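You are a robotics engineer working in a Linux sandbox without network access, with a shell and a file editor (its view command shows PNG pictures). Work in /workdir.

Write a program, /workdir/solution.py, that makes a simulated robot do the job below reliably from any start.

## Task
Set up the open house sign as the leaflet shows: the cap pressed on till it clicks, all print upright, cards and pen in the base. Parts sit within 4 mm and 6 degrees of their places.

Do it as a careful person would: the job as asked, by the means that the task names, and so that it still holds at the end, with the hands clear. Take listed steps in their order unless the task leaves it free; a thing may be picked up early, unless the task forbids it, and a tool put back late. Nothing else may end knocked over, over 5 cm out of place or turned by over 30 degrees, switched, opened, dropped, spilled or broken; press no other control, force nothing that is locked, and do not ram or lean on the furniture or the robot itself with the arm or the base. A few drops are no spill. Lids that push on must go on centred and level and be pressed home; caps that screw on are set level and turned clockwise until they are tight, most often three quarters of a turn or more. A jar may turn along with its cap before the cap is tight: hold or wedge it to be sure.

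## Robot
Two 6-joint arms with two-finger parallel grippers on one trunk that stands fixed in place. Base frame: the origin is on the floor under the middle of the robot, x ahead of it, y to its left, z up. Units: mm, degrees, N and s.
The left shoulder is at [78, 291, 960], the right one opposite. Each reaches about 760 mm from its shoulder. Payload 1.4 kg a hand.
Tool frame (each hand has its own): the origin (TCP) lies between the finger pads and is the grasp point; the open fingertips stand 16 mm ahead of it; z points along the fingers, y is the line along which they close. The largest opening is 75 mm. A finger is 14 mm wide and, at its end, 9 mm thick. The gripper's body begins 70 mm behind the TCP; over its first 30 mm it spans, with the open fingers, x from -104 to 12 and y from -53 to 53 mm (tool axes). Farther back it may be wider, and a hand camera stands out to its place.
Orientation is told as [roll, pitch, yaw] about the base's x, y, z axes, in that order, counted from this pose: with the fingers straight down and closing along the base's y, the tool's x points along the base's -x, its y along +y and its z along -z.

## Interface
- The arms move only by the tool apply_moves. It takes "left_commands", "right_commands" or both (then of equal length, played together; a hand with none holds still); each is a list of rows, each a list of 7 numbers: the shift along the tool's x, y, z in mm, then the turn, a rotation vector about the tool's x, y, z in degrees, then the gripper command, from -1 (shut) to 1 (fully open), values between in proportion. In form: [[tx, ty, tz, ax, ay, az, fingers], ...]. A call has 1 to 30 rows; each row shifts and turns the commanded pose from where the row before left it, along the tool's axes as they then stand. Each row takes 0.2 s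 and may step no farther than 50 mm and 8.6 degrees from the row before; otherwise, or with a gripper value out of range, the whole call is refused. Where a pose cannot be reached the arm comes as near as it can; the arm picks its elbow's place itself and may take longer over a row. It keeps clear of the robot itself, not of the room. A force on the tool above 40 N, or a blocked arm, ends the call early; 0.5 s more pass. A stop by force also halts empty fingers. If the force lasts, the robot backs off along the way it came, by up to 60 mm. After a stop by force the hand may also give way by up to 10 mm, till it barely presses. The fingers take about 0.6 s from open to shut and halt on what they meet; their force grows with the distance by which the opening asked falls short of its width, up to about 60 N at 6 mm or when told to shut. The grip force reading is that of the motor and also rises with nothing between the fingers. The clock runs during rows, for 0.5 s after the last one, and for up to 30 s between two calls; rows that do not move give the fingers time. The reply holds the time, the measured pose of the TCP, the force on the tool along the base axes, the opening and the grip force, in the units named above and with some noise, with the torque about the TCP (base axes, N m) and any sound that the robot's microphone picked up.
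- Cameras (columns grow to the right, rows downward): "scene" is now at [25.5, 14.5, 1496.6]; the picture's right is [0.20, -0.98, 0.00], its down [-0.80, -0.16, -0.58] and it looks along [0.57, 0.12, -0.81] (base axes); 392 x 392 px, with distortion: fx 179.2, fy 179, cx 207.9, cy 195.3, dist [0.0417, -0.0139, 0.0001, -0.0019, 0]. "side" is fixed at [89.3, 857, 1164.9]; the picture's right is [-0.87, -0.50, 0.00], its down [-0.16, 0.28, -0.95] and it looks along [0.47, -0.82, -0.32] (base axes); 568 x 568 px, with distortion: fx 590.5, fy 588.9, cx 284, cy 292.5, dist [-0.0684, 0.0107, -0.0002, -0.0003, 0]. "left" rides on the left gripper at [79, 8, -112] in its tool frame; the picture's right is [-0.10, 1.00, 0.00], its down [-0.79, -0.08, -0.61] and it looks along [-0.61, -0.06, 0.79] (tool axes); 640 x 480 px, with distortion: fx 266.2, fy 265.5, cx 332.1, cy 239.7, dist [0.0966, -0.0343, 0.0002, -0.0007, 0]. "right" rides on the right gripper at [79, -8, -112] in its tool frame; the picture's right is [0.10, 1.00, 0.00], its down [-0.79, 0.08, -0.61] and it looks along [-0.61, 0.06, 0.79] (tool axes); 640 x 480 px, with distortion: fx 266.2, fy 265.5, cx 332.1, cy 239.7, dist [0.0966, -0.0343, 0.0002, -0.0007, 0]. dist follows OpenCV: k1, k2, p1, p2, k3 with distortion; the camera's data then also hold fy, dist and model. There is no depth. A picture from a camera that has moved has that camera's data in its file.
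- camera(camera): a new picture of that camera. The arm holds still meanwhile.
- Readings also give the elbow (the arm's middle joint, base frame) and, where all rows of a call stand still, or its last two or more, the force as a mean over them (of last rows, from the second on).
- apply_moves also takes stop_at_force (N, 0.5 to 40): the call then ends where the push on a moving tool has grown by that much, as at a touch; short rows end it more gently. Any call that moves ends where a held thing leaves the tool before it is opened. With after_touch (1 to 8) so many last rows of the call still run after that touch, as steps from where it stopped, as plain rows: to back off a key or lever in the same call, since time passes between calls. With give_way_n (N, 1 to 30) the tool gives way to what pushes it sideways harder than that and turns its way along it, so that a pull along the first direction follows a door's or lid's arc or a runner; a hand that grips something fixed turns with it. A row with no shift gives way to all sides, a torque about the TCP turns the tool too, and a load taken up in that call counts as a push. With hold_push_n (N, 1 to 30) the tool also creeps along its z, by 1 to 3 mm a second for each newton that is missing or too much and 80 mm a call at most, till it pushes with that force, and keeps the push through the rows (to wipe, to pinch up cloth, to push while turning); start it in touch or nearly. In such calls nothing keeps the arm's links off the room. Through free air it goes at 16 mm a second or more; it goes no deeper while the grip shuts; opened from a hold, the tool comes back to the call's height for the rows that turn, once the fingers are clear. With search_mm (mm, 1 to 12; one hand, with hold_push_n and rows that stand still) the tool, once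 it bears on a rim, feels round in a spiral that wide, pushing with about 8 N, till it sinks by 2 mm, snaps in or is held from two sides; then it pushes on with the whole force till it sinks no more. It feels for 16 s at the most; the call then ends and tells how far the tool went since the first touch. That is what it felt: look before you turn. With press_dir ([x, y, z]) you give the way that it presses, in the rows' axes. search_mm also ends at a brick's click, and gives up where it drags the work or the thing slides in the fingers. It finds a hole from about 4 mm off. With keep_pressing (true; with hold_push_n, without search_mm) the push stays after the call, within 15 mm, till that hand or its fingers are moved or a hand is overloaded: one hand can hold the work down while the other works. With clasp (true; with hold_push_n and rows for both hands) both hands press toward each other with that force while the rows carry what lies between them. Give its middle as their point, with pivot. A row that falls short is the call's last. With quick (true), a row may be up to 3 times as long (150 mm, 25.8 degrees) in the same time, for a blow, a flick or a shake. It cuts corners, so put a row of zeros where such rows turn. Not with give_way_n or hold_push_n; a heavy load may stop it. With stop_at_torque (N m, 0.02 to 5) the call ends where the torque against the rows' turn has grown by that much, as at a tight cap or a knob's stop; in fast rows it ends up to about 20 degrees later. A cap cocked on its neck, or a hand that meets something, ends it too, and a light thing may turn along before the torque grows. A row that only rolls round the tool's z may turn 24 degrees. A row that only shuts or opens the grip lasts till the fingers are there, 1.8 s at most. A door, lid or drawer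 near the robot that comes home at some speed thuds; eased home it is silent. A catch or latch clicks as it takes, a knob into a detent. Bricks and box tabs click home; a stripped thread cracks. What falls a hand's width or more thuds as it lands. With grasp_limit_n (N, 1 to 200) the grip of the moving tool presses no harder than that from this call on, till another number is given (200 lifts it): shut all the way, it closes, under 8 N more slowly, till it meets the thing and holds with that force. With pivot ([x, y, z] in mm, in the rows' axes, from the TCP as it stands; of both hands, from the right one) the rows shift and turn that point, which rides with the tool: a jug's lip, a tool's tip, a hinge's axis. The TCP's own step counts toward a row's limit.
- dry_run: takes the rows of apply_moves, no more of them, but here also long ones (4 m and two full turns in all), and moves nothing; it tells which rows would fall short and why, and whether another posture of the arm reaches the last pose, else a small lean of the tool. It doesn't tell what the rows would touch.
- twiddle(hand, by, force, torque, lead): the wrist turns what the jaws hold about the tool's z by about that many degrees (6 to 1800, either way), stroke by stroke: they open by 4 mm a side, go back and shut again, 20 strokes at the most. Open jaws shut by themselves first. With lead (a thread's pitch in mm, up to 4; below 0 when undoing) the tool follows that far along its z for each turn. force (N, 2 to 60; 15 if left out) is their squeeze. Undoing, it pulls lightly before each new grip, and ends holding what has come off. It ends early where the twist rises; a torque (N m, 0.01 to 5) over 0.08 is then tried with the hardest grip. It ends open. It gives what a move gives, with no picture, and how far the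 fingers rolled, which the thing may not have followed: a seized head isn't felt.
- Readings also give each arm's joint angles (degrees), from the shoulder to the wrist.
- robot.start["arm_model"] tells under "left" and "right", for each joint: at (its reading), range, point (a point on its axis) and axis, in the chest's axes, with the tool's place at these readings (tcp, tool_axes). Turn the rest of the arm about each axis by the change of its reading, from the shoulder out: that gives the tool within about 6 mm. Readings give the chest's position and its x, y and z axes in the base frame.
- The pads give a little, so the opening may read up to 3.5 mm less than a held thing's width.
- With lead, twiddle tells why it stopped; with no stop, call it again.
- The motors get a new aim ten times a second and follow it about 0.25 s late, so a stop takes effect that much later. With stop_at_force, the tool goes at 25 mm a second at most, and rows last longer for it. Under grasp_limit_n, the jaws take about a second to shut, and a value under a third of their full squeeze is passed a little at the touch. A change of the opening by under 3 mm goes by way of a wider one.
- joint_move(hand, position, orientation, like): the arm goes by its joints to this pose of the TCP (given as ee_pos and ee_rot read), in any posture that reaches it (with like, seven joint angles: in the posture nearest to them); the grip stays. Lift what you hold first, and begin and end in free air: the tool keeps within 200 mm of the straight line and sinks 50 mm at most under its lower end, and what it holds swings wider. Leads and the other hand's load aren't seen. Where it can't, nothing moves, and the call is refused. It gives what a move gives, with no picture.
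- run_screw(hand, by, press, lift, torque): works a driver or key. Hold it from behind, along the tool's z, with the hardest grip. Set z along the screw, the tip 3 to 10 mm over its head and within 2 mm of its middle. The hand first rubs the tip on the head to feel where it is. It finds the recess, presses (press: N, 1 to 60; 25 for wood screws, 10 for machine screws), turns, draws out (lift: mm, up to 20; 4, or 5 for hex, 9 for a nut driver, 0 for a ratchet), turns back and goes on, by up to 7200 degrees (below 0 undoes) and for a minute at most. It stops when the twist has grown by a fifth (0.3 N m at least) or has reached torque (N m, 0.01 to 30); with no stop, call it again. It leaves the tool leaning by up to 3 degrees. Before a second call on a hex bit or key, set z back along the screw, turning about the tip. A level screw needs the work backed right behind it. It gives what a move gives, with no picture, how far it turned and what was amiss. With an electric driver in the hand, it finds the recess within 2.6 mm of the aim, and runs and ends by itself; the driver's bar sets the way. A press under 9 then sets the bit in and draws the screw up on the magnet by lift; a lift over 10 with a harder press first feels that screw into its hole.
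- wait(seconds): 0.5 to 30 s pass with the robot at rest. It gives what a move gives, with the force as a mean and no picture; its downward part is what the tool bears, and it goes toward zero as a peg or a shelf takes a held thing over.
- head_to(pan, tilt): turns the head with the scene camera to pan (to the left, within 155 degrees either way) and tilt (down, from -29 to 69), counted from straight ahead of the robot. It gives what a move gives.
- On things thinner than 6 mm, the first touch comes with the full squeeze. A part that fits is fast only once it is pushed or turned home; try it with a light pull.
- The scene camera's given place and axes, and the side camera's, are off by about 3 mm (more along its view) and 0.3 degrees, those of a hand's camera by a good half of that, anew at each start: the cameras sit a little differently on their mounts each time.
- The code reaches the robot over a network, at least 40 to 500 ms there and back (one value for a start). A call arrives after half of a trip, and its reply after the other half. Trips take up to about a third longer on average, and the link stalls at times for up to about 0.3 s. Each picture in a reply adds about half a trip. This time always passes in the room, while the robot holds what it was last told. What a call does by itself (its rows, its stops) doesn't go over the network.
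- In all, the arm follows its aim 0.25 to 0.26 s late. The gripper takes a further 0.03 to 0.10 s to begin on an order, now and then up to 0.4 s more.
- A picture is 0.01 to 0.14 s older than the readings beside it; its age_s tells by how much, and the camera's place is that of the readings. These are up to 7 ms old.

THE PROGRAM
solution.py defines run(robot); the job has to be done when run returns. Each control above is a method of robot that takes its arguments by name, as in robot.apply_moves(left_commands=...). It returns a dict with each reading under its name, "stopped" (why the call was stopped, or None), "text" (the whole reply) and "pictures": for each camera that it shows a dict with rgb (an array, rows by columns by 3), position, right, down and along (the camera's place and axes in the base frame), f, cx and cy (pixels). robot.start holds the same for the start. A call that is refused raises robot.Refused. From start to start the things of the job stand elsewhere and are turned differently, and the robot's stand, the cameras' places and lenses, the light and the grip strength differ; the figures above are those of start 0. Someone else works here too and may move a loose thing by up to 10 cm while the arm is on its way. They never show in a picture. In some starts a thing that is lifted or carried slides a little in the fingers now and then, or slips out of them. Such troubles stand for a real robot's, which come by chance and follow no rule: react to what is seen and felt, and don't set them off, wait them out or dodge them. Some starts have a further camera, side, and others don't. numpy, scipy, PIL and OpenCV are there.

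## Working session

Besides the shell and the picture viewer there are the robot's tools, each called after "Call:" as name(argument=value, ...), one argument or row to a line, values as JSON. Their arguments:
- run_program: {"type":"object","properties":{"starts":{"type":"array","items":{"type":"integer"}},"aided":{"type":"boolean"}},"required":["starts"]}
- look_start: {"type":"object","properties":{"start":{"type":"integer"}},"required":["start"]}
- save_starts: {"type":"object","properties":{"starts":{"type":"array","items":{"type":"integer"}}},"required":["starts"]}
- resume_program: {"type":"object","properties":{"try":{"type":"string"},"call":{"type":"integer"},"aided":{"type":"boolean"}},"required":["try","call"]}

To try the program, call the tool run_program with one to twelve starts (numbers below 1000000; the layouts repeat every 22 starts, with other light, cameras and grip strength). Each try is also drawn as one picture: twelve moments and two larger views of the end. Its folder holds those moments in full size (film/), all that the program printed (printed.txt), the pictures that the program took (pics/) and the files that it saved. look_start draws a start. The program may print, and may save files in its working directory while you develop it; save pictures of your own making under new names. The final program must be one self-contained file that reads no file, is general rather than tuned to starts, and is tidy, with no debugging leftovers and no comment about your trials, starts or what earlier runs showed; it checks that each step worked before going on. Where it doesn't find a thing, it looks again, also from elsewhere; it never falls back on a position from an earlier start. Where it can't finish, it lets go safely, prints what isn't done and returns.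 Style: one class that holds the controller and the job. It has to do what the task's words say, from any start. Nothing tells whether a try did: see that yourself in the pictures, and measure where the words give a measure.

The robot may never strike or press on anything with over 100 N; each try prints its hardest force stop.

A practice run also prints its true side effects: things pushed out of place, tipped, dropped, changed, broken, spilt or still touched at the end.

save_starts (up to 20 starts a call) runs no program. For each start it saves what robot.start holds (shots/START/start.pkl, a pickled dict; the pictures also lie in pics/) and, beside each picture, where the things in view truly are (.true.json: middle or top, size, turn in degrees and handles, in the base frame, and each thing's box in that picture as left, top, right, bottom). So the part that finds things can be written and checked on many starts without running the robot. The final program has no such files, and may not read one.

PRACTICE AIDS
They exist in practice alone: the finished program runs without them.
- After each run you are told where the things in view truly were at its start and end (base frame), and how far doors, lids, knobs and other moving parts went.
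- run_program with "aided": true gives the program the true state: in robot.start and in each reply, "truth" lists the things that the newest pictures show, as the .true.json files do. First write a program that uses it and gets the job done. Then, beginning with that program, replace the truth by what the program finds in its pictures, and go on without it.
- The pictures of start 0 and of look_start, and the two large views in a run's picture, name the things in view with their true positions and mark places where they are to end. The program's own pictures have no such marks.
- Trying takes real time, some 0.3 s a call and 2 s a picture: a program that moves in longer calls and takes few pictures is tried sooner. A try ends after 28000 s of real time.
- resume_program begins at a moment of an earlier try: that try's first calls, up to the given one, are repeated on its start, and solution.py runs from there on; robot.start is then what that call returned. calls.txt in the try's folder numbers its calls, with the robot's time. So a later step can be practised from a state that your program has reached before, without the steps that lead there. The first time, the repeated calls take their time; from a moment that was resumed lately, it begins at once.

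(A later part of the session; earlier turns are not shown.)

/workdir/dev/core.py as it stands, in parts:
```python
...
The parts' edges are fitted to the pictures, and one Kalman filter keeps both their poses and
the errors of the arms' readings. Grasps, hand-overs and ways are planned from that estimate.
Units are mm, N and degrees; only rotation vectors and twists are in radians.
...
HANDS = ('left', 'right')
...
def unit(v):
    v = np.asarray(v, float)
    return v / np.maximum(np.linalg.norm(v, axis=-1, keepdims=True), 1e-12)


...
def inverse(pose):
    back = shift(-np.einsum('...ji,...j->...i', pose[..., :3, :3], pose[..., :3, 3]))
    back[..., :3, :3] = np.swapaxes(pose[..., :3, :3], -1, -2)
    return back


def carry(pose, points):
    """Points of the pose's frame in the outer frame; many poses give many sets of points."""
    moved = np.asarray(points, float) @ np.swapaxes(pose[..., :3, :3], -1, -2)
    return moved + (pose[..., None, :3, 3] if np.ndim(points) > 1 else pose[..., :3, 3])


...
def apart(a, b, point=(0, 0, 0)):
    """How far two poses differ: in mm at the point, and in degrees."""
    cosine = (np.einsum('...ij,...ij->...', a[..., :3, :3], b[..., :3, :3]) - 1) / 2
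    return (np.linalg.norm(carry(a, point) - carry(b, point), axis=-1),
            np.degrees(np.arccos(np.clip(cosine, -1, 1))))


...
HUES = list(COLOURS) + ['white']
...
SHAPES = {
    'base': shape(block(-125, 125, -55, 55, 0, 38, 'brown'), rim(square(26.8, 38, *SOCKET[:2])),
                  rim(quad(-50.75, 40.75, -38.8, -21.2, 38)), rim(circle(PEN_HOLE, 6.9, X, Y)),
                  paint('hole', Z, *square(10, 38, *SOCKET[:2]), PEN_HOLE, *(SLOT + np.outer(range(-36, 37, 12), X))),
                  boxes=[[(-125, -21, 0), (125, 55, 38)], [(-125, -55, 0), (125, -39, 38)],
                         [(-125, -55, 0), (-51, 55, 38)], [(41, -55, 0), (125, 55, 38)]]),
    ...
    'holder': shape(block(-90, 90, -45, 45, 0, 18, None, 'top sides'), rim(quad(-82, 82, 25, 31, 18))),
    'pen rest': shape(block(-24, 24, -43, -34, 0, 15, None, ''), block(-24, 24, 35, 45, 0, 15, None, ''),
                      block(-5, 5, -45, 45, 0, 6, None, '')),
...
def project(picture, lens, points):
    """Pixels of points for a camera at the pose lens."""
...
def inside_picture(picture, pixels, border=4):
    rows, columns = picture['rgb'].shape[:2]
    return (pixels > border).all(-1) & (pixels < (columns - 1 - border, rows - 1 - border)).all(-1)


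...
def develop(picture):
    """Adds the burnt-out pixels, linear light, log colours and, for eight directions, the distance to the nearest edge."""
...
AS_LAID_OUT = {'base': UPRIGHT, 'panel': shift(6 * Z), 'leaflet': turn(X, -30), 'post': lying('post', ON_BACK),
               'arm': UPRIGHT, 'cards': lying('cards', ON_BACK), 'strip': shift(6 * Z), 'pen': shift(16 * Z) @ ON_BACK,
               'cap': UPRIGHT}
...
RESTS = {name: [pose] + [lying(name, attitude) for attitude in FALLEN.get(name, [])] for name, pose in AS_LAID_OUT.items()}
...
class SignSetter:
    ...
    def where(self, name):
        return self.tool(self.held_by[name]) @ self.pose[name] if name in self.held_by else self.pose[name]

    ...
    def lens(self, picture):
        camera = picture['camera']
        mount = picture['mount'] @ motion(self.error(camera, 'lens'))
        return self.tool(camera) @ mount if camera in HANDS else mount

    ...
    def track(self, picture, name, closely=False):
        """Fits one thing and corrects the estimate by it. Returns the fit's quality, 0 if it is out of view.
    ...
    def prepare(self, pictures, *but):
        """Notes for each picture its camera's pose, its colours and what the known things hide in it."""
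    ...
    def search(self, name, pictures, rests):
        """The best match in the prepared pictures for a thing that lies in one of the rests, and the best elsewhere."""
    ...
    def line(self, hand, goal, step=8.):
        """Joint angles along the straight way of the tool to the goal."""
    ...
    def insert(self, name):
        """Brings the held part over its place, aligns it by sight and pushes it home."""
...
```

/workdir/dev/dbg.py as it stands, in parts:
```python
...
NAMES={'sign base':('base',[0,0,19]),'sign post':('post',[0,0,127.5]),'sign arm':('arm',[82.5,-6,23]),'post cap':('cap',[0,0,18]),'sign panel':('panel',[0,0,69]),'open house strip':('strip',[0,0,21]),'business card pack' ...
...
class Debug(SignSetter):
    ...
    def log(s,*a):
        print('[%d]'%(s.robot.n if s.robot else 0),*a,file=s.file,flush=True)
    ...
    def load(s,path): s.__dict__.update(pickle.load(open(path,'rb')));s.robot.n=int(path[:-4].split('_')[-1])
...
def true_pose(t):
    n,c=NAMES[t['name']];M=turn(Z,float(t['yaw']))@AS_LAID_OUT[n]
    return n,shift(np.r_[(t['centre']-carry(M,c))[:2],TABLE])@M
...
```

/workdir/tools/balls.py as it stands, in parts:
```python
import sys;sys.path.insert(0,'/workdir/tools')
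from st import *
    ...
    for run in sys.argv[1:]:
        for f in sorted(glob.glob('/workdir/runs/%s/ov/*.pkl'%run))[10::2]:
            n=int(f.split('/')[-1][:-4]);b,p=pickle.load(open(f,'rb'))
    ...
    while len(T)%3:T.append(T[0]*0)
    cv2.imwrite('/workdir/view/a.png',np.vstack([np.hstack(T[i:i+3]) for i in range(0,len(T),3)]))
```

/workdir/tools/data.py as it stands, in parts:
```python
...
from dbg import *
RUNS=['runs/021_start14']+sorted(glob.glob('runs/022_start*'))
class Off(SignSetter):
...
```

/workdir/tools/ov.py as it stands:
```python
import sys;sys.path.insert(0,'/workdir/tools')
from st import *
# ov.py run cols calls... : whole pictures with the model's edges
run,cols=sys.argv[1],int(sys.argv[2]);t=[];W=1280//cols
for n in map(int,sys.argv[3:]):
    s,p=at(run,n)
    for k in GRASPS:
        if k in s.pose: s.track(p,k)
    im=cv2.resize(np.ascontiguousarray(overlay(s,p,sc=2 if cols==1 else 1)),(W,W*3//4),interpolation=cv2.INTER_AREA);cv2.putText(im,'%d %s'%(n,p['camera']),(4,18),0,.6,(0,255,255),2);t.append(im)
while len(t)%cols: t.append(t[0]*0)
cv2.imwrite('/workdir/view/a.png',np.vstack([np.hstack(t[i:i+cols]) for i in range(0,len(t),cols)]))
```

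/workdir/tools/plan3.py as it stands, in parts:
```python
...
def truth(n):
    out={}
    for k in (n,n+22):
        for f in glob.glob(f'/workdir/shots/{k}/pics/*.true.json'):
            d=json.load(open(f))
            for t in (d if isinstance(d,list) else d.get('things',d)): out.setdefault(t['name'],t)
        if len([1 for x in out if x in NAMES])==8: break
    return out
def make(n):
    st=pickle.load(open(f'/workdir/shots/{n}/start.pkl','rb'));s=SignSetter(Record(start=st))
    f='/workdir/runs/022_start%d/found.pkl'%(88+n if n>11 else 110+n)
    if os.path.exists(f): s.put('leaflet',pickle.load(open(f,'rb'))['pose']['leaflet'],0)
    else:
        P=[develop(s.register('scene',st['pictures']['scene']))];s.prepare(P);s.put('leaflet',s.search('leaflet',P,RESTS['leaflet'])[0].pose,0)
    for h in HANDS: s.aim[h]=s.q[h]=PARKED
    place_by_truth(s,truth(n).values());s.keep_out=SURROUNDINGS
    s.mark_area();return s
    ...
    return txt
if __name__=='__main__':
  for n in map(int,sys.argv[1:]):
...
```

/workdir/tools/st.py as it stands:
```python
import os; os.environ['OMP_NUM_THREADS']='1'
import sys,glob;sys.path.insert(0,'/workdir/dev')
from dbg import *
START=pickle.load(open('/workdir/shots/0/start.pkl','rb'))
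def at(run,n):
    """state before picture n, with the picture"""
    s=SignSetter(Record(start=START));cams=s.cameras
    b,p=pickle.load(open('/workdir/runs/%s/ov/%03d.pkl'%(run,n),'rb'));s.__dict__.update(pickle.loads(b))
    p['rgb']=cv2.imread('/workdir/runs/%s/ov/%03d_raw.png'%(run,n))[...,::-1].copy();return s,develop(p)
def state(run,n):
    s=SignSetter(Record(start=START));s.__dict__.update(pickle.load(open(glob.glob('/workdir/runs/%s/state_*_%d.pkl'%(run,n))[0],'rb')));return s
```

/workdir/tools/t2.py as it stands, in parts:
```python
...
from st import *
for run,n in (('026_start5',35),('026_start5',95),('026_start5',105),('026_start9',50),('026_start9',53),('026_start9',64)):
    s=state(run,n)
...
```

```bash
cd /workdir; sed -n '/TAKE post/,/\[90\]/p' runs/027_start115/log.txt | grep -v "push\|SAVED" | cut -c1-200; python tools/ov.py 027_start115 2 67 68 69 70 2>&1 | tail -1; ls runs/027_start115/ov | sed -n 30,70p | tr '\n' ' '
```

```text
[25] TAKE post left 82
[27] look left post 0.86[ 5.7 -0.2 -0.2] ~ bas 0.89
[29] look left post 0.86[ 5.5  0.7 -0.2] ~ bas 0.93
[31] look left post 0.81[ 6.5  1.  -0.2] ~ bas 1.00
[32] settle left 1 miss [-0.3 -0.7 -0.2  0.1 -0.   0. ]
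[33] grip left 0 -> 25.5 60.1
[35] look left post 0.98[ 9.5 -0.5 -2.1] ~ bas 0.94
[35] in hand [ 0.5 -0.7 -0.6 -0.5  0.7  0.9] width 25.4 lag [-0.4  0.9 -0.5  1.6 -0.9  0.4]
[35] INSERT post
[39] look left post 0.98[ 0.9 -2.  -3.3] ~ pan 0.56
[41] watch right from [-140.3 -161.8  179.7] doubt 3.87
[42] look right base 0.70[ 8.1 -1.5 -3.6] post 0.91[10.2 -3.3 -3.8] ~ 
[42]    offset 49.1 [-6.7  3.7  0. ] [ 0.4 -0.5  2.6] doubt 0.40
[44] look left base 0.00[ 8.2 -1.4 -3.6] post 0.86[ 9.5 -3.3 -4. ] ~ pan 0.42
[44]    offset 42.0 [ 1.3 -1.   0. ] [-0.9  0.  -0.2] doubt 1.25
[45] look right base 0.70[ 8.7 -1.7 -3.7] post 0.89[10.3 -3.1 -4.4] ~ 
[45]    offset 41.7 [0.8 0.4 0. ] [-0.1  0.   0.2] doubt 0.32
[48] settle left 3 miss [ 0.8 -0.1  0.3  0.4 -0.1 -0.1]
[49] look left base 0.00[ 8.7 -1.6 -3.7] post 0.91[10.3 -2.8 -4.1] ~ pan 0.49
[49]    offset 35.0 [-1.   0.2  0. ] [-0.9  0.3  0.1] doubt 0.46
[50] look right base 0.74[ 8.8 -1.1 -4.7] post 0.90[10.5 -2.7 -4. ] ~ 
[50]    offset 36.4 [-1.   0.4  0. ] [-0.   0.3 -0. ] doubt 0.32
[59] look left base 0.00[11.8 -0.1 -4.7] post 0.95[ 9.9 -1.7 -6.7] ~ pan 0.42
[59]    offset -2.3 [ 1.3 -4.   0. ] [-1.1 -0.3  0.1] doubt 1.75
[60] look right base 0.76[ 9.2 -0.7 -4.8] post 0.91[10.6 -3.1 -4.9] ~ 
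[60]    offset -0.7 [-1.8 -0.7  0. ] [-0.4 -0.3  0.1] doubt 0.55
[61] grip left 50.0 -> 50.1 0.0
[63] look left post 0.99[ 9.5 -2.9 -4. ] ~ pan 0.43
[64] look right post 0.92[ 9.5 -2.8 -4.1] ~ bas 0.77
[64] inserted post TRUE [-0.2  0.7 -0.5] yaw 0 tilt 0 [-2.4 -0.7 -0.7 -0.4 -0.   0.2]
[64] DONE post real 164 sim 192
[64] TAKE arm left 14
[71] find base 0.32(575,167,-151) 0.19(571,176,30) 0.06(643,202,-153) 0.05(644,204,27) 0.04(596,185,-117) 0.03(588,179,61)
[71] tracked base 0.66 0.53
[71] SETBACK arm the base has been moved ['work', 'bring', 'bring', 'take', 'take', 'travel', 'look', 'look', 'follow_base']
[72] grip left 68.2 -> 68.0 0.1
[73] grip right 75.0 -> 75.2 0.0
[74] watch left from [-75.4 153.  146.3] doubt 2.24
[75] look left base 0.85[ 16.1 -11.1   1.8] ~ pos 0.70 pan 0.88
[77] watch left from [-106.1  -88.6  110.5] doubt 3.18
[78] look left arm 0.80[10.  -5.6 -0.1] ~ bas 0.81 cap 0.69
[78] TAKE arm left 14
[79] look left  ~ bas 0.81 arm 0.82 cap 0.73
[81] look left arm 0.92[18.7 -1.4 -0.6] ~ bas 1.00
[83] look left arm 0.88[18.5 -1.2 -0.8] ~ bas 1.00
[85] look left arm 0.90[17.8 -0.5 -1.1] ~ bas 1.00
[86] settle left 1 miss [-0.4  0.2  0.4 -0.1  0.4  0. ]
[87] grip left 0 -> 31.3 60.1
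[89] look left arm 0.92[17.3 -1.5 -0.4] ~ bas 1.00
[89] in hand [ 1.2  0.  -0.5  0.5 -2.  -0. ] width 31.3 lag [-0.5 -1.4 -1.1  0.9 -1.1 -0.8]
[89] LAY arm [377.7  51.9 740. ] -83
[91] look left  ~ bas 0.73 arm 0.88
[93] look left arm 0.99[ 5.8 -4.7 -4.1] ~ bas 1.00 car 0.74
[96] grip left 56.0 -> 56.3 0.1
[98] look left arm 0.86[ 6.2 -3.4 -0.2] ~ bas 0.97 car 0.84
[98] TAKE arm right 19
[98] route right False None 0.0s
[102] look right  ~ bas 0.91 arm 0.89 pan 0.91 str 1.00 car 0.59
[104] look right arm 0.84[ 5.9 -1.5  0. ] ~ bas 0.98 car 0.79
[106] look right arm 0.82[ 5.8 -1.6  0. ] ~ bas 0.91 car 0.80
[108] look right arm 0.81[ 5.7 -1.7  0.1] ~ bas 0.96 car 0.80
[109] grip right 0 -> 31.3 59.7
[111] look right arm 0.81[ 7.  -1.9 -1.2] ~ bas 0.94 car 0.87
[111] in hand [ 1.6 -0.3  0.3 -0.4  0.4  0. ] width 31.3 lag [ 0.5 -2.8 -0.9  0.7 -0.6  1.1]
[113] look right arm 0.78[12.  -8.2 -4.4] ~ 
[113] TAKE arm left 38
[115] look left arm 0.78[  2.6 -10.1  -0.8] ~ pan 0.81
[116] look right arm 0.82[ 9.2 -8.  -3.1] ~ 
[118] look left arm 0.78[ 3.1 -9.7 -0.8] ~ pan 0.94
[119] look right arm 0.74[ 7.5 -7.6 -3. ] ~ 
[121] look left arm 0.83[ 3.  -8.6 -1.3] ~ pan 0.88
[124] settle left 3 miss [-0.   0.4  0.3  0.  -0.4 -0.2]
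[125] grip left 0 -> 22.8 60.1
[126] grip right 56.0 -> 56.3 0.0
[128] look left arm 0.85[ 2.  -9.4 -1.8] ~ pan 0.85
[128] in hand [-1.1 -0.2 -0.2 -0.3  2.   0.6] width 22.8 lag [ 0.2  1.  -0.7  0.1 -0.9 -0.6]
[128] INSERT arm
[130] look left  ~ arm 0.79 pan 0.82
[131] look scene  ~ bas 0.87 arm 0.51 cap 0.74 car 0.82
[133] look left arm 0.80[ 5.6 -8.  -2.2] ~ pos 0.97
[134] watch right from [-107.4 -245.7  209.5] doubt 2.22
[135] look right post 0.75[ 7.7 -5.  -1.7] arm 0.84[ 8.9 -5.4 -3.9] ~ bas 0.78
[135]    offset 73.5 [-6.1 -3.   0. ] [-0.4 -0.4  1.1] doubt 1.81
[138] watch right from [  40.5 -231.1   18.3] doubt 1.72
[139] look right post 0.85[ 8.3 -4.1 -4.3] arm 0.87[ 9. -5. -4.] ~ cap 0.87
[139]    offset 63.5 [1.3 0.  0. ] [-0.9  0.7  0.2] doubt 0.54
[141] look left post 0.86[ 7.6 -7.8 -4.3] arm 0.73[ 5.7 -8.9 -3.8] ~ 
[141]    offset 62.7 [5.  3.8 0. ] [ 0.6  0.  -1.3] doubt 3.30
[142] look right post 0.86[ 8.6 -7.3 -3.4] arm 0.89[ 9.2 -3.9 -4.5] ~ cap 0.76
[142]    offset 61.5 [-0.1 -1.   0. ] [0.3 0.2 0.2] doubt 1.07
[148] settle left 6 miss [-1.   0.2  0.9  0.2  0.4  0.3]
[149] look left post 0.96[ 8.3 -7.2 -3.2] arm 0.89[ 5.1 -6.4 -2.4] ~ pan 0.79
[149]    offset 57.0 [6.8 3.2 0. ] [ 0.6 -0.9 -1.6] doubt 0.88
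[150] look right post 0.73[ 8.4 -7.3 -4.2] arm 0.84[ 8.4 -5.  -4.3] ~ cap 0.80
[150]    offset 54.7 [2.9 1.9 0. ] [ 0.3 -1.2 -1.1] doubt 0.98
[151] settle left 1 miss [-0.1 -0.2  0.5 -0.1  0.1  0.2]
[152] look left post 0.94[ 8.3 -7.2 -3.2] arm 0.79[ 7.8 -5.8 -2.4] ~ 
[152]    offset 59.0 [1.9 1.2 0. ] [ 1.  -0.2 -0.3] doubt 1.08
[153] look right post 0.85[ 8.1 -7.3 -3. ] arm 0.89[ 8.9 -6.  -2.5] ~ cap 0.86
[153]    offset 58.6 [0.8 1.9 0. ] [ 0.8 -0.3 -0.3] doubt 0.65
[155] settle left 2 miss [-0.1 -0.6  0.4  0.3 -0.2 -0. ]
[175] look left post 0.90[ 7.9 -8.  -3.9] arm 0.76[ 7.8 -5.6 -3.2] ~ bas 0.84 pan 0.86
[175]    offset 0.6 [-1.9 -0.7  0. ] [0.6 0.3 0.6] doubt 1.59
[176] look right post 0.95[ 9.  -8.2 -4. ] arm 0.91[ 9.  -6.9 -3.5] ~ cap 0.85
[176]    offset 0.3 [-0.7 -1.6  0. ] [0.3 0.6 0.6] doubt 0.60
[177] grip left 47.7 -> 47.8 0.0
[179] look left arm 0.85[ 5.6 -6.1 -3.7] ~ bas 0.97 pos 0.95 pan 0.71
[180] look right arm 0.60[ 6.  -6.4 -3.6] ~ pos 0.84 cap 0.88
[180] inserted arm TRUE [ 2.9 -0.4 -2. ] yaw 0 tilt 2 [ 1.7 -1.4  0.5  0.3  1.1  0.1]
[180] DONE arm real 452 sim 524
[180] SETBACK cap no way to bring it to its place ['work', 'bring', 'bring', 'first_move']
[181] REPLY apply_moves None ["left hand out of reach, approached as far as the arm can: row 1 (row 1: the arm can't take that pose from this posture; short by 0.0 mm and 3.0 degrees)"] None
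[183] grip left 59.8 -> 59.8 0.0
[184] grip right 75.0 -> 74.9 0.0
[186] watch left from [-116.   134.6  141.1] doubt 1.70
[187] look left base 0.90[ 5.8 -2.7 -0.8] ~ pos 0.90 arm 0.62
[188] watch left from [-122.7   -8.   228.7] doubt 2.98
[189] look left cap 0.83[10.1  1.  -0.8] ~ bas 0.88 pos 0.96
[189] SETBACK cap no way to bring it to its place ['work', 'bring', 'bring', 'first_move']
[190] grip left 75.0 -> 74.6 0.1
[191] grip right 75.0 -> 74.9 0.0
[195] look left  ~ bas 0.96 cap 0.78 str 0.69 car 0.85
[197] look left  ~ bas 0.94 pos 0.92 arm 0.82 cap 0.58 pan 0.75 str 1.00 car 0.82
[199] look left  ~ bas 0.82 arm 0.71 cap 0.84 pan 0.60 car 0.84
[201] look left  ~ bas 0.89 pos 0.80 cap 0.98
[204] look right  ~ bas 0.80 pos 1.00 str 0.71 car 0.95 pen 0.79
[206] look right  ~ bas 0.84 pos 0.98 pan 0.92 str 0.91 car 0.87 pen 0.81
[208] look right  ~ bas 0.89 pos 0.93 arm 0.84 pan 0.70 str 0.86 car 0.84 pen 0.79
[210] look right  ~ bas 0.97 cap 0.70 car 0.92 pen 0.87
[210] SETBACK cap no way to bring it to its place ['work', 'bring', 'bring', 'first_move']
[211] grip left 75.0 -> 74.6 0.1
[212] grip right 75.0 -> 74.9 0.0
[214] watch right from [  43.8 -320.   164.3] doubt 1.56
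[215] look right base 0.91[ 8.4 -5.1 -1.5] ~ pos 0.92 arm 0.75 cap 0.96 pan 0.53 car 0.60
[216] watch left from [-145.4   21.9  151.3] doubt 2.90
[217] look left cap 0.77[12.3  1.9 -0.7] ~ bas 0.73 arm 0.64 pan 0.67 car 0.85
[217] SETBACK cap no way to bring it to its place ['work', 'bring', 'bring', 'first_move']
[218] grip left 75.0 -> 74.6 0.0
[219] grip right 75.0 -> 74.9 0.1
[223] look left  ~ bas 0.96 cap 0.66 pan 0.78 str 0.93 car 0.68
[225] look left  ~ bas 0.89 pos 0.93 arm 0.82 pan 0.88 str 1.00 car 0.79
[227] look left  ~ bas 0.78 pos 0.88 arm 0.69 cap 0.88
[229] look left  ~ bas 0.85 cap 0.82 car 0.65
[232] look right  ~ bas 0.73 car 0.89 pen 0.87
[234] look right  ~ bas 0.65 pos 0.97 pan 0.86 str 0.90 car 0.88 pen 0.62
[236] look right  ~ bas 0.82 pos 0.83 arm 0.88 pan 0.76 car 0.94 pen 0.64
[238] look right  ~ bas 0.87 pos 0.93 car 0.96
[238] SETBACK cap no way to bring it to its place ['work', 'bring', 'bring', 'first_move']
[239] grip left 75.0 -> 74.6 0.0
[240] grip right 75.0 -> 74.9 0.1
[242] watch right from [ -24.5 -269.   312.1] doubt 1.54
[243] look right base 0.96[ 7.4 -3.7 -1.6] ~ pos 0.96 arm 0.99
[244] watch left from [-138.3   11.9  220.5] doubt 2.87
[245] look left cap 0.80[10.2  1.  -0.6] ~ bas 0.74 pos 0.75 arm 0.87 pan 0.71
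[245] SETBACK cap no way to bring it to its place ['work', 'bring', 'bring', 'first_move']
[246] grip left 75.0 -> 74.6 0.0
[247] grip right 75.0 -> 74.9 0.0
[251] look left  ~ bas 0.95 cap 0.75 car 0.94
[253] look left  ~ bas 0.96 pos 0.95 arm 0.70 cap 0.68 pan 0.83 str 0.79 car 0.88
[255] look left  ~ bas 0.74 arm 0.79 cap 0.77 pan 0.67 car 0.84
[257] look left  ~ bas 0.65 cap 0.78
[260] look right  ~ bas 0.87 pos 0.90 arm 0.84 str 0.73 car 0.81 pen 0.94
[262] look right  ~ bas 0.85 pos 1.00 pan 0.81 str 0.93 car 0.86 pen 0.76
[264] look right  ~ bas 0.90 pos 0.84 arm 0.89 pan 0.73 str 0.84 car 0.88
[266] look right  ~ bas 0.91 pos 0.92 arm 0.91 car 0.89
[266] SETBACK cap no way to bring it to its place ['work', 'bring', 'bring', 'first_move']
[267] grip left 75.0 -> 74.6 0.2
[268] grip right 75.0 -> 74.9 0.0
[269] watch right from [-144.4 -328.4  260.5] doubt 1.54
[270] look right base 0.98[ 8.2 -3.8 -1.3] ~ pos 1.00 arm 0.92 cap 0.89 pan 0.89 str 0.88 car 0.90
[271] watch left from [-69.2 -39.7 217.2] doubt 2.72
[272] look left cap 0.83[ 9.1 -0.8 -0.8] ~ bas 1.00 car 0.94
[272] SETBACK cap no way to bring it to its place ['work', 'bring', 'bring', 'first_move']
[273] grip left 75.0 -> 74.6 0.0
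[274] grip right 75.0 -> 74.9 0.1
[277] look left  ~ bas 0.97 cap 0.73 car 0.94
[279] look left  ~ bas 0.70 pos 0.98 arm 0.73 cap 0.70 pan 0.59 str 0.76 car 0.93
[281] look left  ~ bas 0.81 arm 0.89 cap 0.93 pan 0.76 car 0.82
[283] look left  ~ bas 0.78 cap 0.80 car 0.88
[286] look right  ~ bas 1.00 car 0.61 pen 0.96
[288] look right  ~ bas 0.98 pos 0.92 arm 0.73 pan 0.81 str 0.93 car 0.81
[290] look right  ~ bas 0.98 pos 0.98 arm 0.94 pan 0.78 car 0.83 pen 0.71
[292] look right  ~ bas 0.96 car 0.86
[292] SETBACK cap no way to bring it to its place ['work', 'bring', 'bring', 'first_move']
[293] grip left 75.0 -> 74.6 0.0
[294] grip right 75.0 -> 74.9 0.0
[296] watch right from [-109.1 -341.1  153.1] doubt 1.53
[297] look right base 0.97[ 9.  -3.4 -1.4] ~ pos 0.98 cap 0.91 pan 0.67 str 0.79 car 0.60
[298] watch left from [-87.1  21.3 184.6] doubt 2.73
[299] look left cap 0.75[ 9.7 -0.  -0.1] ~ bas 0.88 pos 0.72 arm 0.91 pan 0.61 car 0.72
[299] SETBACK cap no way to bring it to its place ['work', 'bring', 'bring', 'first_move']
[300] grip left 75.0 -> 74.6 0.1
[301] grip right 75.0 -> 74.9 0.0
[304] look left  ~ bas 0.93 pan 0.80 car 0.93
[307] look left  ~ bas 0.80 arm 0.83 car 0.76
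[310] look left  ~ bas 0.72 arm 0.70 cap 0.90 pan 0.52
[312] look left  ~ cap 0.91 car 0.95
[315] look right  ~ bas 1.00 str 0.80 pen 0.94
[317] look right  ~ bas 0.86 pan 0.87 str 0.90 car 0.94 pen 0.83
[319] look right  ~ bas 0.95 pos 0.95 arm 0.72 pan 0.82 car 0.74 pen 0.64
[321] look right  ~ bas 0.95 pos 1.00 arm 0.71 car 0.89
[321] SETBACK cap no way to bring it to its place ['work', 'bring', 'bring', 'first_move']
[322] grip left 75.0 -> 74.6 0.0
[323] grip right 75.0 -> 74.9 0.0
[324] watch right from [-164.2 -280.2  159.5] doubt 1.53
[325] look right base 0.96[ 8.  -4.  -1.4] ~ pan 0.94 str 0.88 car 1.00
[326] watch left from [-188.3  -28.   141.9] doubt 2.74
[327] look left cap 0.75[10.9  1.   0.3] ~ bas 0.68 arm 0.73 pan 0.68 car 0.72
[327] SETBACK cap no way to bring it to its place ['work', 'bring', 'bring', 'first_move']
[328] grip left 75.0 -> 74.6 0.0
[329] grip right 75.0 -> 74.9 0.1
[332] look left  ~ bas 0.97 pan 0.91 str 0.93 car 0.93
[334] look left  ~ bas 0.96 pos 0.98 arm 0.83 cap 0.65 pan 0.80 car 0.81
[336] look left  ~ bas 0.65 cap 0.85 car 0.93
[338] look left  ~ bas 0.95 pos 1.00 cap 0.87
[341] look right  ~ bas 1.00 str 0.97 car 0.57 pen 0.96
[343] look right  ~ bas 0.94 pos 1.00 pan 0.85 str 0.93 car 0.93 pen 0.79
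[345] look right  ~ bas 0.99 pos 0.92 arm 0.94 pan 0.97 str 1.00 car 0.84 pen 0.93
[347] look right  ~ bas 0.98 cap 0.85 car 0.84
[347] SETBACK cap no way to bring it to its place ['work', 'bring', 'bring', 'first_move']
[348] grip left 75.0 -> 74.6 0.1
[349] grip right 75.0 -> 74.9 0.1
[351] watch right from [ -70.9 -125.1  238. ] doubt 1.53
[352] look right base 0.73[ 8.4 -3.6 -1.3] ~ pos 1.00 car 1.00
[353] watch left from [-205.   -17.   127.6] doubt 2.79
[354] look left cap 0.65[ 8.9  0.6 -0.1] ~ bas 0.66 pos 0.78 arm 0.78
[354] SETBACK cap no way to bring it to its place ['work', 'bring', 'bring', 'first_move']
[355] grip left 75.0 -> 74.6 0.0
[356] grip right 75.0 -> 74.9 0.0
[359] look left  ~ bas 0.94 cap 0.68 car 0.74
[361] look left  ~ bas 0.62 pos 1.00 arm 0.84 cap 0.72 pan 0.91
[363] look left  ~ bas 0.90 cap 0.81 car 0.60
[365] look left  ~ cap 0.83 car 0.92
[368] look right  ~ bas 0.91 pos 0.82 arm 0.73 str 0.88 car 0.85 pen 0.82
[370] look right  ~ bas 0.93 pos 0.89 pan 0.86 str 0.84 car 0.91 pen 0.82
[372] look right  ~ bas 0.99 pos 1.00 arm 0.61 pan 0.86 car 0.90
[374] look right  ~ bas 1.00 cap 0.85 car 0.90
[374] SETBACK cap no way to bring it to its place ['work', 'bring', 'bring', 'first_move']
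[375] grip left 75.0 -> 74.6 0.0
[376] grip right 75.0 -> 74.9 0.0
[377] END real 1093 cpu 370 sim 1262
FileNotFoundError: [Errno 2] No such file or directory: '/workdir/runs/027_start115/ov/067.pkl'
039_raw.png 042.pkl 042_raw.png 044.pkl 044_raw.png 045.pkl 045_raw.png 049.pkl 049_raw.png 050.pkl 050_raw.png 059.pkl 059_raw.png 060.pkl 060_raw.png 063.pkl 063_raw.png 064.pkl 064_raw.png 070.pkl 070_raw.png 071.pkl 071_raw.png 075.pkl 075_raw.png 078.pkl 078_raw.png 079.pkl 079_raw.png 081.pkl 081_raw.png 083.pkl 083_raw.png 085.pkl 085_raw.png 089.pkl 089_raw.png 091.pkl 091_raw.png 093.pkl 093_raw.png 
```

```bash
cd /workdir; grep -a "look.* pen 0\.[89]" runs/025_start0/log.txt | grep -av "~.*pen" | cut -c1-100 | head -8; cat > /tmp/a.py <<'E'
import sys;sys.path.insert(0,'/workdir/tools')
from st import *
import re
t=[]
for run in ('025_start0','025_start6','024_start8'):
  L=[int(l[1:l.index(']')]) for l in open('runs/%s/log.txt'%run) if re.search(r'look \w+ pen 0.[789]',l)]
  for n in L[:2]:
    s,p=at(run,n);s.just_seen=set();s.track(p,'pen',True);M=s.where('pen');lens=s.lens(p)
    e=carry(inverse(M),lens[:3,3]);v=unit(e*(1,1,0));u=np.cross(Z,v)
    U,V=np.meshgrid(np.arange(-8,142,1/8),np.arange(-10,10,1/8))
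    q=project(p,lens,carry(M,(U[...,None]*Z+V[...,None]*u+v*np.sqrt((5.75**2-V**2).clip(0))[...,None]).reshape(-1,3))).reshape(*U.shape,2).astype(np.float32)
    im=cv2.remap(p['rgb'][...,::-1].copy(),q[...,0],q[...,1],cv2.INTER_CUBIC)
    for a in range(0,140,10): cv2.line(im,((a+8)*8,0),((a+8)*8,10),(255,0,0));cv2.putText(im,str(a),((a+8)*8,22),0,.4,(255,0,0))
    t.append(im)
cv2.imwrite('view/a.png',np.vstack(t))
E
python /tmp/a.py
```

```text
[1337] look right pen 0.95[-5.3  0.7  0.2] ~ bas 0.92 pos 0.80 arm 0.82 pan 0.89 car 0.97
[1339] look left base 0.94[-5.1  1.8 -0.1] pen 0.82[-4.8  1.6  0.8] ~ pos 0.95 arm 0.80 pan 0.75 car
[1344] look right base 0.89[-5.3  1.3 -0. ] pen 0.85[-4.1  0.8  0.1] ~ pos 0.78 arm 0.88 pan 0.84 ca
[1345] look left base 0.86[-5.3  1.3 -0. ] pen 0.83[-5.1  0.9  0.2] ~ pos 0.89 arm 0.64 pan 0.69 car
[1347] look right base 0.91[-5.5  1.3  0. ] pen 0.88[-6.4  0.2  0.2] ~ pos 0.77 arm 0.88 pan 0.65 ca
[1377] look right pen 0.93[-4.1  2.2  2.4] ~ bas 0.62 pan 0.97 car 0.76
```

View /workdir/view/a.png

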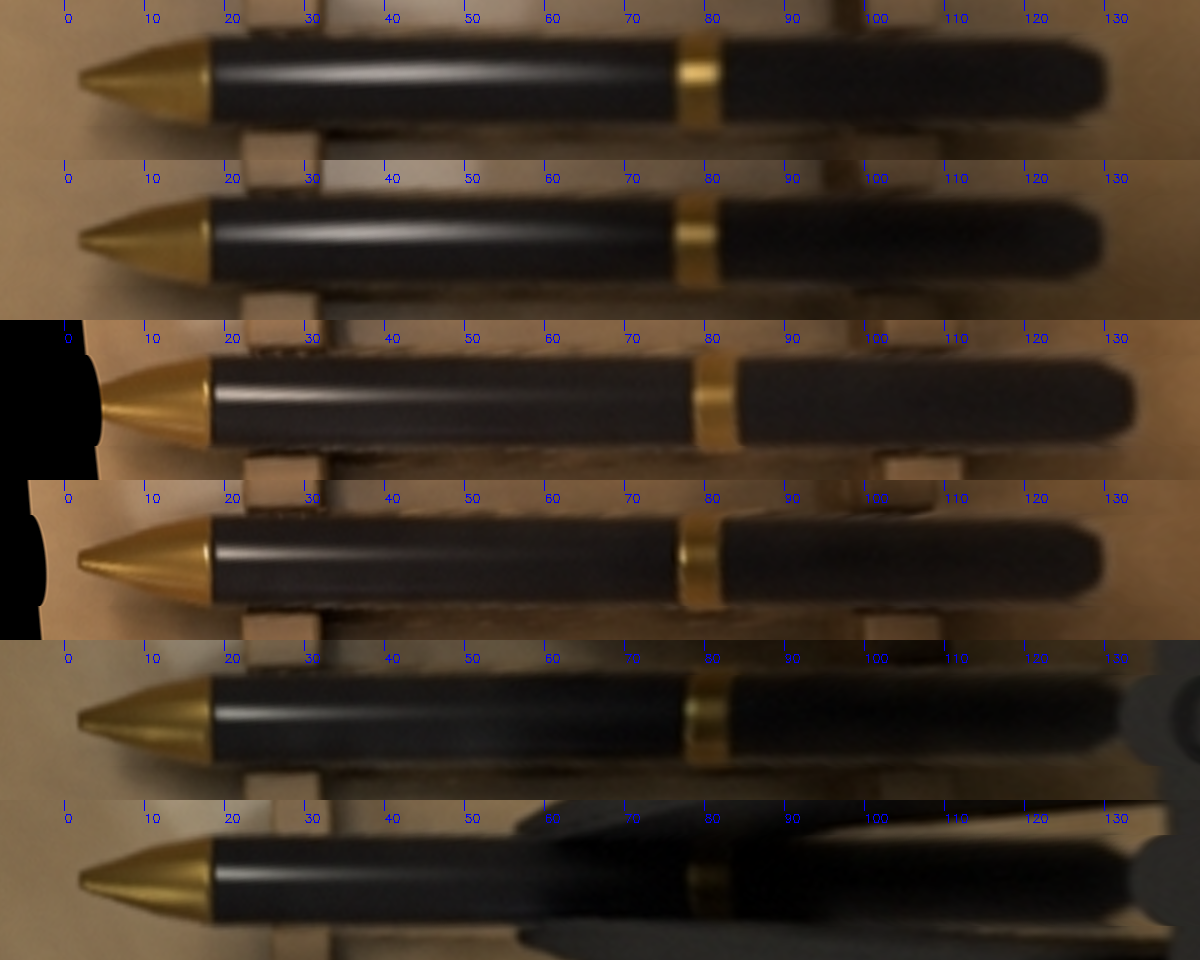

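```bash
cd /workdir; cat > tools/flip.py <<'E'
import sys;sys.path.insert(0,'/workdir/tools')
from st import *
from plan3 import truth
# flip.py parts runs... : candidates for these parts in the recorded surveys, beside the truth
def survey_of(run):
    f=(glob.glob('runs/%s/state_found_*.pkl'%run) or glob.glob('runs/%s/found.pkl'%run))[0]
    s=SignSetter(Record(start=START));s.__dict__.update(pickle.load(open(f,'rb')));s.just_seen=set();P=[]
    last=int(f[:-4].split('_')[-1]) if 'state' in f else 999
    for g in sorted(glob.glob('runs/%s/ov/*.pkl'%run),key=lambda g:int(os.path.basename(g)[:-4]))[0 if 'state' in f else 2:]:
        if int(os.path.basename(g)[:-4])>last: break
        b,p=pickle.load(open(g,'rb'));p['rgb']=cv2.imread(g[:-4]+'_raw.png')[...,::-1].copy()
        if isinstance(p['readings'],tuple): r=p['readings'];p['readings']=[(h,r[0][h],r[1][h],r[2][h]) for h in HANDS]
        P.append(develop(p))
    return s,P
ALL=['021_start14']+['022_start%d'%n for n in range(100,112)]+['024_start8','025_start0','025_start6','026_start5','026_start9','027_start115','027_start119']
if __name__=='__main__':
  for run in sys.argv[2:] or ALL:
    s,P=survey_of(run);T={NAMES[k][0]:true_pose(t)[1] for k,t in truth(int(run.split('start')[1])%22).items() if k in NAMES};out=[run]
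    for name in sys.argv[1].split(','):
        C=[];s.note_find=lambda n,c:C.extend(c)
        keep=dict(s.pose);order=list(AS_LAID_OUT)
        for k in order[order.index(name):]+['pen rest']: s.pose.pop(k,None)
        s.prepare(P);m,v=s.search(name,P,RESTS[name][:1]);s.pose=keep
        if name not in T: out.append('%s ?'%name);continue
        e=[(c.score,*apart(c.pose,T[name],SHAPES[name].centre)) for c in C]
        good=max([x[0] for x in e if x[1]<22 and x[2]<15]+[0]);bad=max([x for x in e if not(x[1]<22 and x[2]<15)]+[(0,0,0)])
        out.append('%s %.2f/%.2f(%d,%d)%s'%(name,good,*bad,'' if good>1.4*bad[0] else ' !!'))
    print(*out,flush=True)
E
(python tools/flip.py pen,post,arm,base 021_start14 022_start10{0,1,2,3,4,5,6,7,8} > /tmp/f1 2>&1 & python tools/flip.py pen,post,arm,base 022_start109 022_start11{0,1} 024_start8 025_start0 025_start6 026_start5 026_start9 027_start115 027_start119 > /tmp/f2 2>&1; wait); cat /tmp/f1 /tmp/f2
```

```text
021_start14 pen 0.35/0.19(19,179) post 0.32/0.19(5,179) arm 0.35/0.04(40,179) base 0.55/0.22(5,179)
022_start100 pen 0.25/0.19(309,76) !! post 0.44/0.21(55,179) arm 0.51/0.12(10,179) base 0.58/0.27(2,179)
022_start101 pen 0.39/0.25(255,162) post 0.31/0.19(2,179) arm 0.29/0.12(165,179) base 0.65/0.24(2,179)
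022_start102 pen 0.45/0.17(20,179) post 0.38/0.20(4,178) arm 0.37/0.11(21,179) base 0.64/0.29(4,179)
022_start103 pen 0.40/0.29(13,179) !! post 0.48/0.25(55,179) arm 0.39/0.14(14,179) base 0.57/0.22(3,179)
022_start104 pen 0.29/0.13(21,179) post 0.56/0.30(54,179) arm 0.52/0.15(15,179) base 0.67/0.30(5,179)
022_start105 pen 0.45/0.22(7,179) post 0.51/0.41(59,179) !! arm 0.48/0.14(324,75) base 0.47/0.26(6,179)
022_start106 pen 0.16/0.28(356,12) !! post 0.52/0.22(58,179) arm 0.52/0.15(382,107) base 0.72/0.33(6,179)
022_start107 pen 0.29/0.19(328,172) post 0.44/0.21(47,179) arm 0.44/0.11(17,179) base 0.64/0.29(7,179)
022_start108 pen 0.44/0.22(15,179) post 0.50/0.26(1,179) arm 0.46/0.14(10,179) base 0.66/0.24(2,179)
022_start109 pen 0.52/0.22(14,179) post 0.52/0.33(49,179) arm 0.46/0.12(474,105) base 0.65/0.25(4,179)
022_start110 pen 0.39/0.16(310,96) post 0.46/0.20(58,179) arm 0.41/0.10(12,179) base 0.57/0.26(3,179)
022_start111 pen 0.46/0.24(18,179) post 0.60/0.35(55,179) arm 0.46/0.13(14,178) base 0.67/0.22(3,179)
024_start8 pen 0.43/0.17(16,179) post 0.54/0.37(54,179) arm 0.53/0.16(12,179) base 0.56/0.23(2,179)
025_start0 pen 0.36/0.18(313,96) post 0.33/0.18(58,179) arm 0.37/0.10(519,81) base 0.59/0.30(3,179)
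025_start6 pen 0.24/0.12(21,179) post 0.47/0.24(53,179) arm 0.52/0.16(162,179) base 0.66/0.22(0,179)
026_start5 pen 0.00/0.13(387,121) !! post 0.48/0.28(50,179) arm 0.51/0.14(443,176) base 0.68/0.30(5,179)
026_start9 pen 0.46/0.36(39,179) !! post 0.42/0.15(13,179) arm 0.45/0.15(168,179) base 0.75/0.33(8,179)
027_start115 pen 0.41/0.26(338,58) post 0.36/0.19(7,179) arm 0.35/0.07(412,177) base 0.67/0.32(6,179)
027_start119 pen 0.32/0.34(37,179) !! post 0.42/0.17(612,92) arm 0.47/0.15(170,179) base 0.69/0.30(5,179)
```

```bash
cd /workdir; cat > /tmp/a.py <<'E'
import sys;sys.path.insert(0,'/workdir/tools')
from flip import *
rows=[]
for run in ('022_start100','022_start106','027_start119','026_start9','022_start103','025_start6'):
    s,P=survey_of(run);T={NAMES[k][0]:true_pose(t)[1] for k,t in truth(int(run.split('start')[1])%22).items() if k in NAMES}
    M=s.pose['base']@inverse(T['base'])@T['pen'];s.pose.pop('pen');s.pose.pop('pen rest',None);s.prepare(P);t=[]
    for p in P:
        u=project(p,p['lens'],carry(M,67*Z));d=np.linalg.norm(p['lens'][:3,3]-carry(M,67*Z))
        if not inside_picture(p,u) or p['camera']=='scene' or carry(inverse(p['lens']),carry(M,67*Z))[2]<50: continue
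        h=60;A=np.array([[1,0,h-u[0]],[0,1,h-u[1]]])*1.75
        im=cv2.warpAffine(p['rgb'][...,::-1].copy(),A,(210,210),flags=cv2.INTER_CUBIC)
        m=cv2.warpAffine(np.uint8(255*np.dstack([p['maps'][HUES.index('black')],p['maps'][HUES.index('gold')],p['known']*.5])),A,(210,210))
        cv2.putText(im,'%d'%d,(2,14),0,.5,(0,255,255));t.append((d,np.hstack([im,m])))
    t=[x[1] for x in sorted(t,key=lambda x:x[0])][:3];t+=[np.zeros((210,420,3),np.uint8)]*(3-len(t));rows.append(np.hstack(t))
cv2.imwrite('view/a.png',np.vstack(rows))
E
python /tmp/a.py
```

```text
(no output)
```

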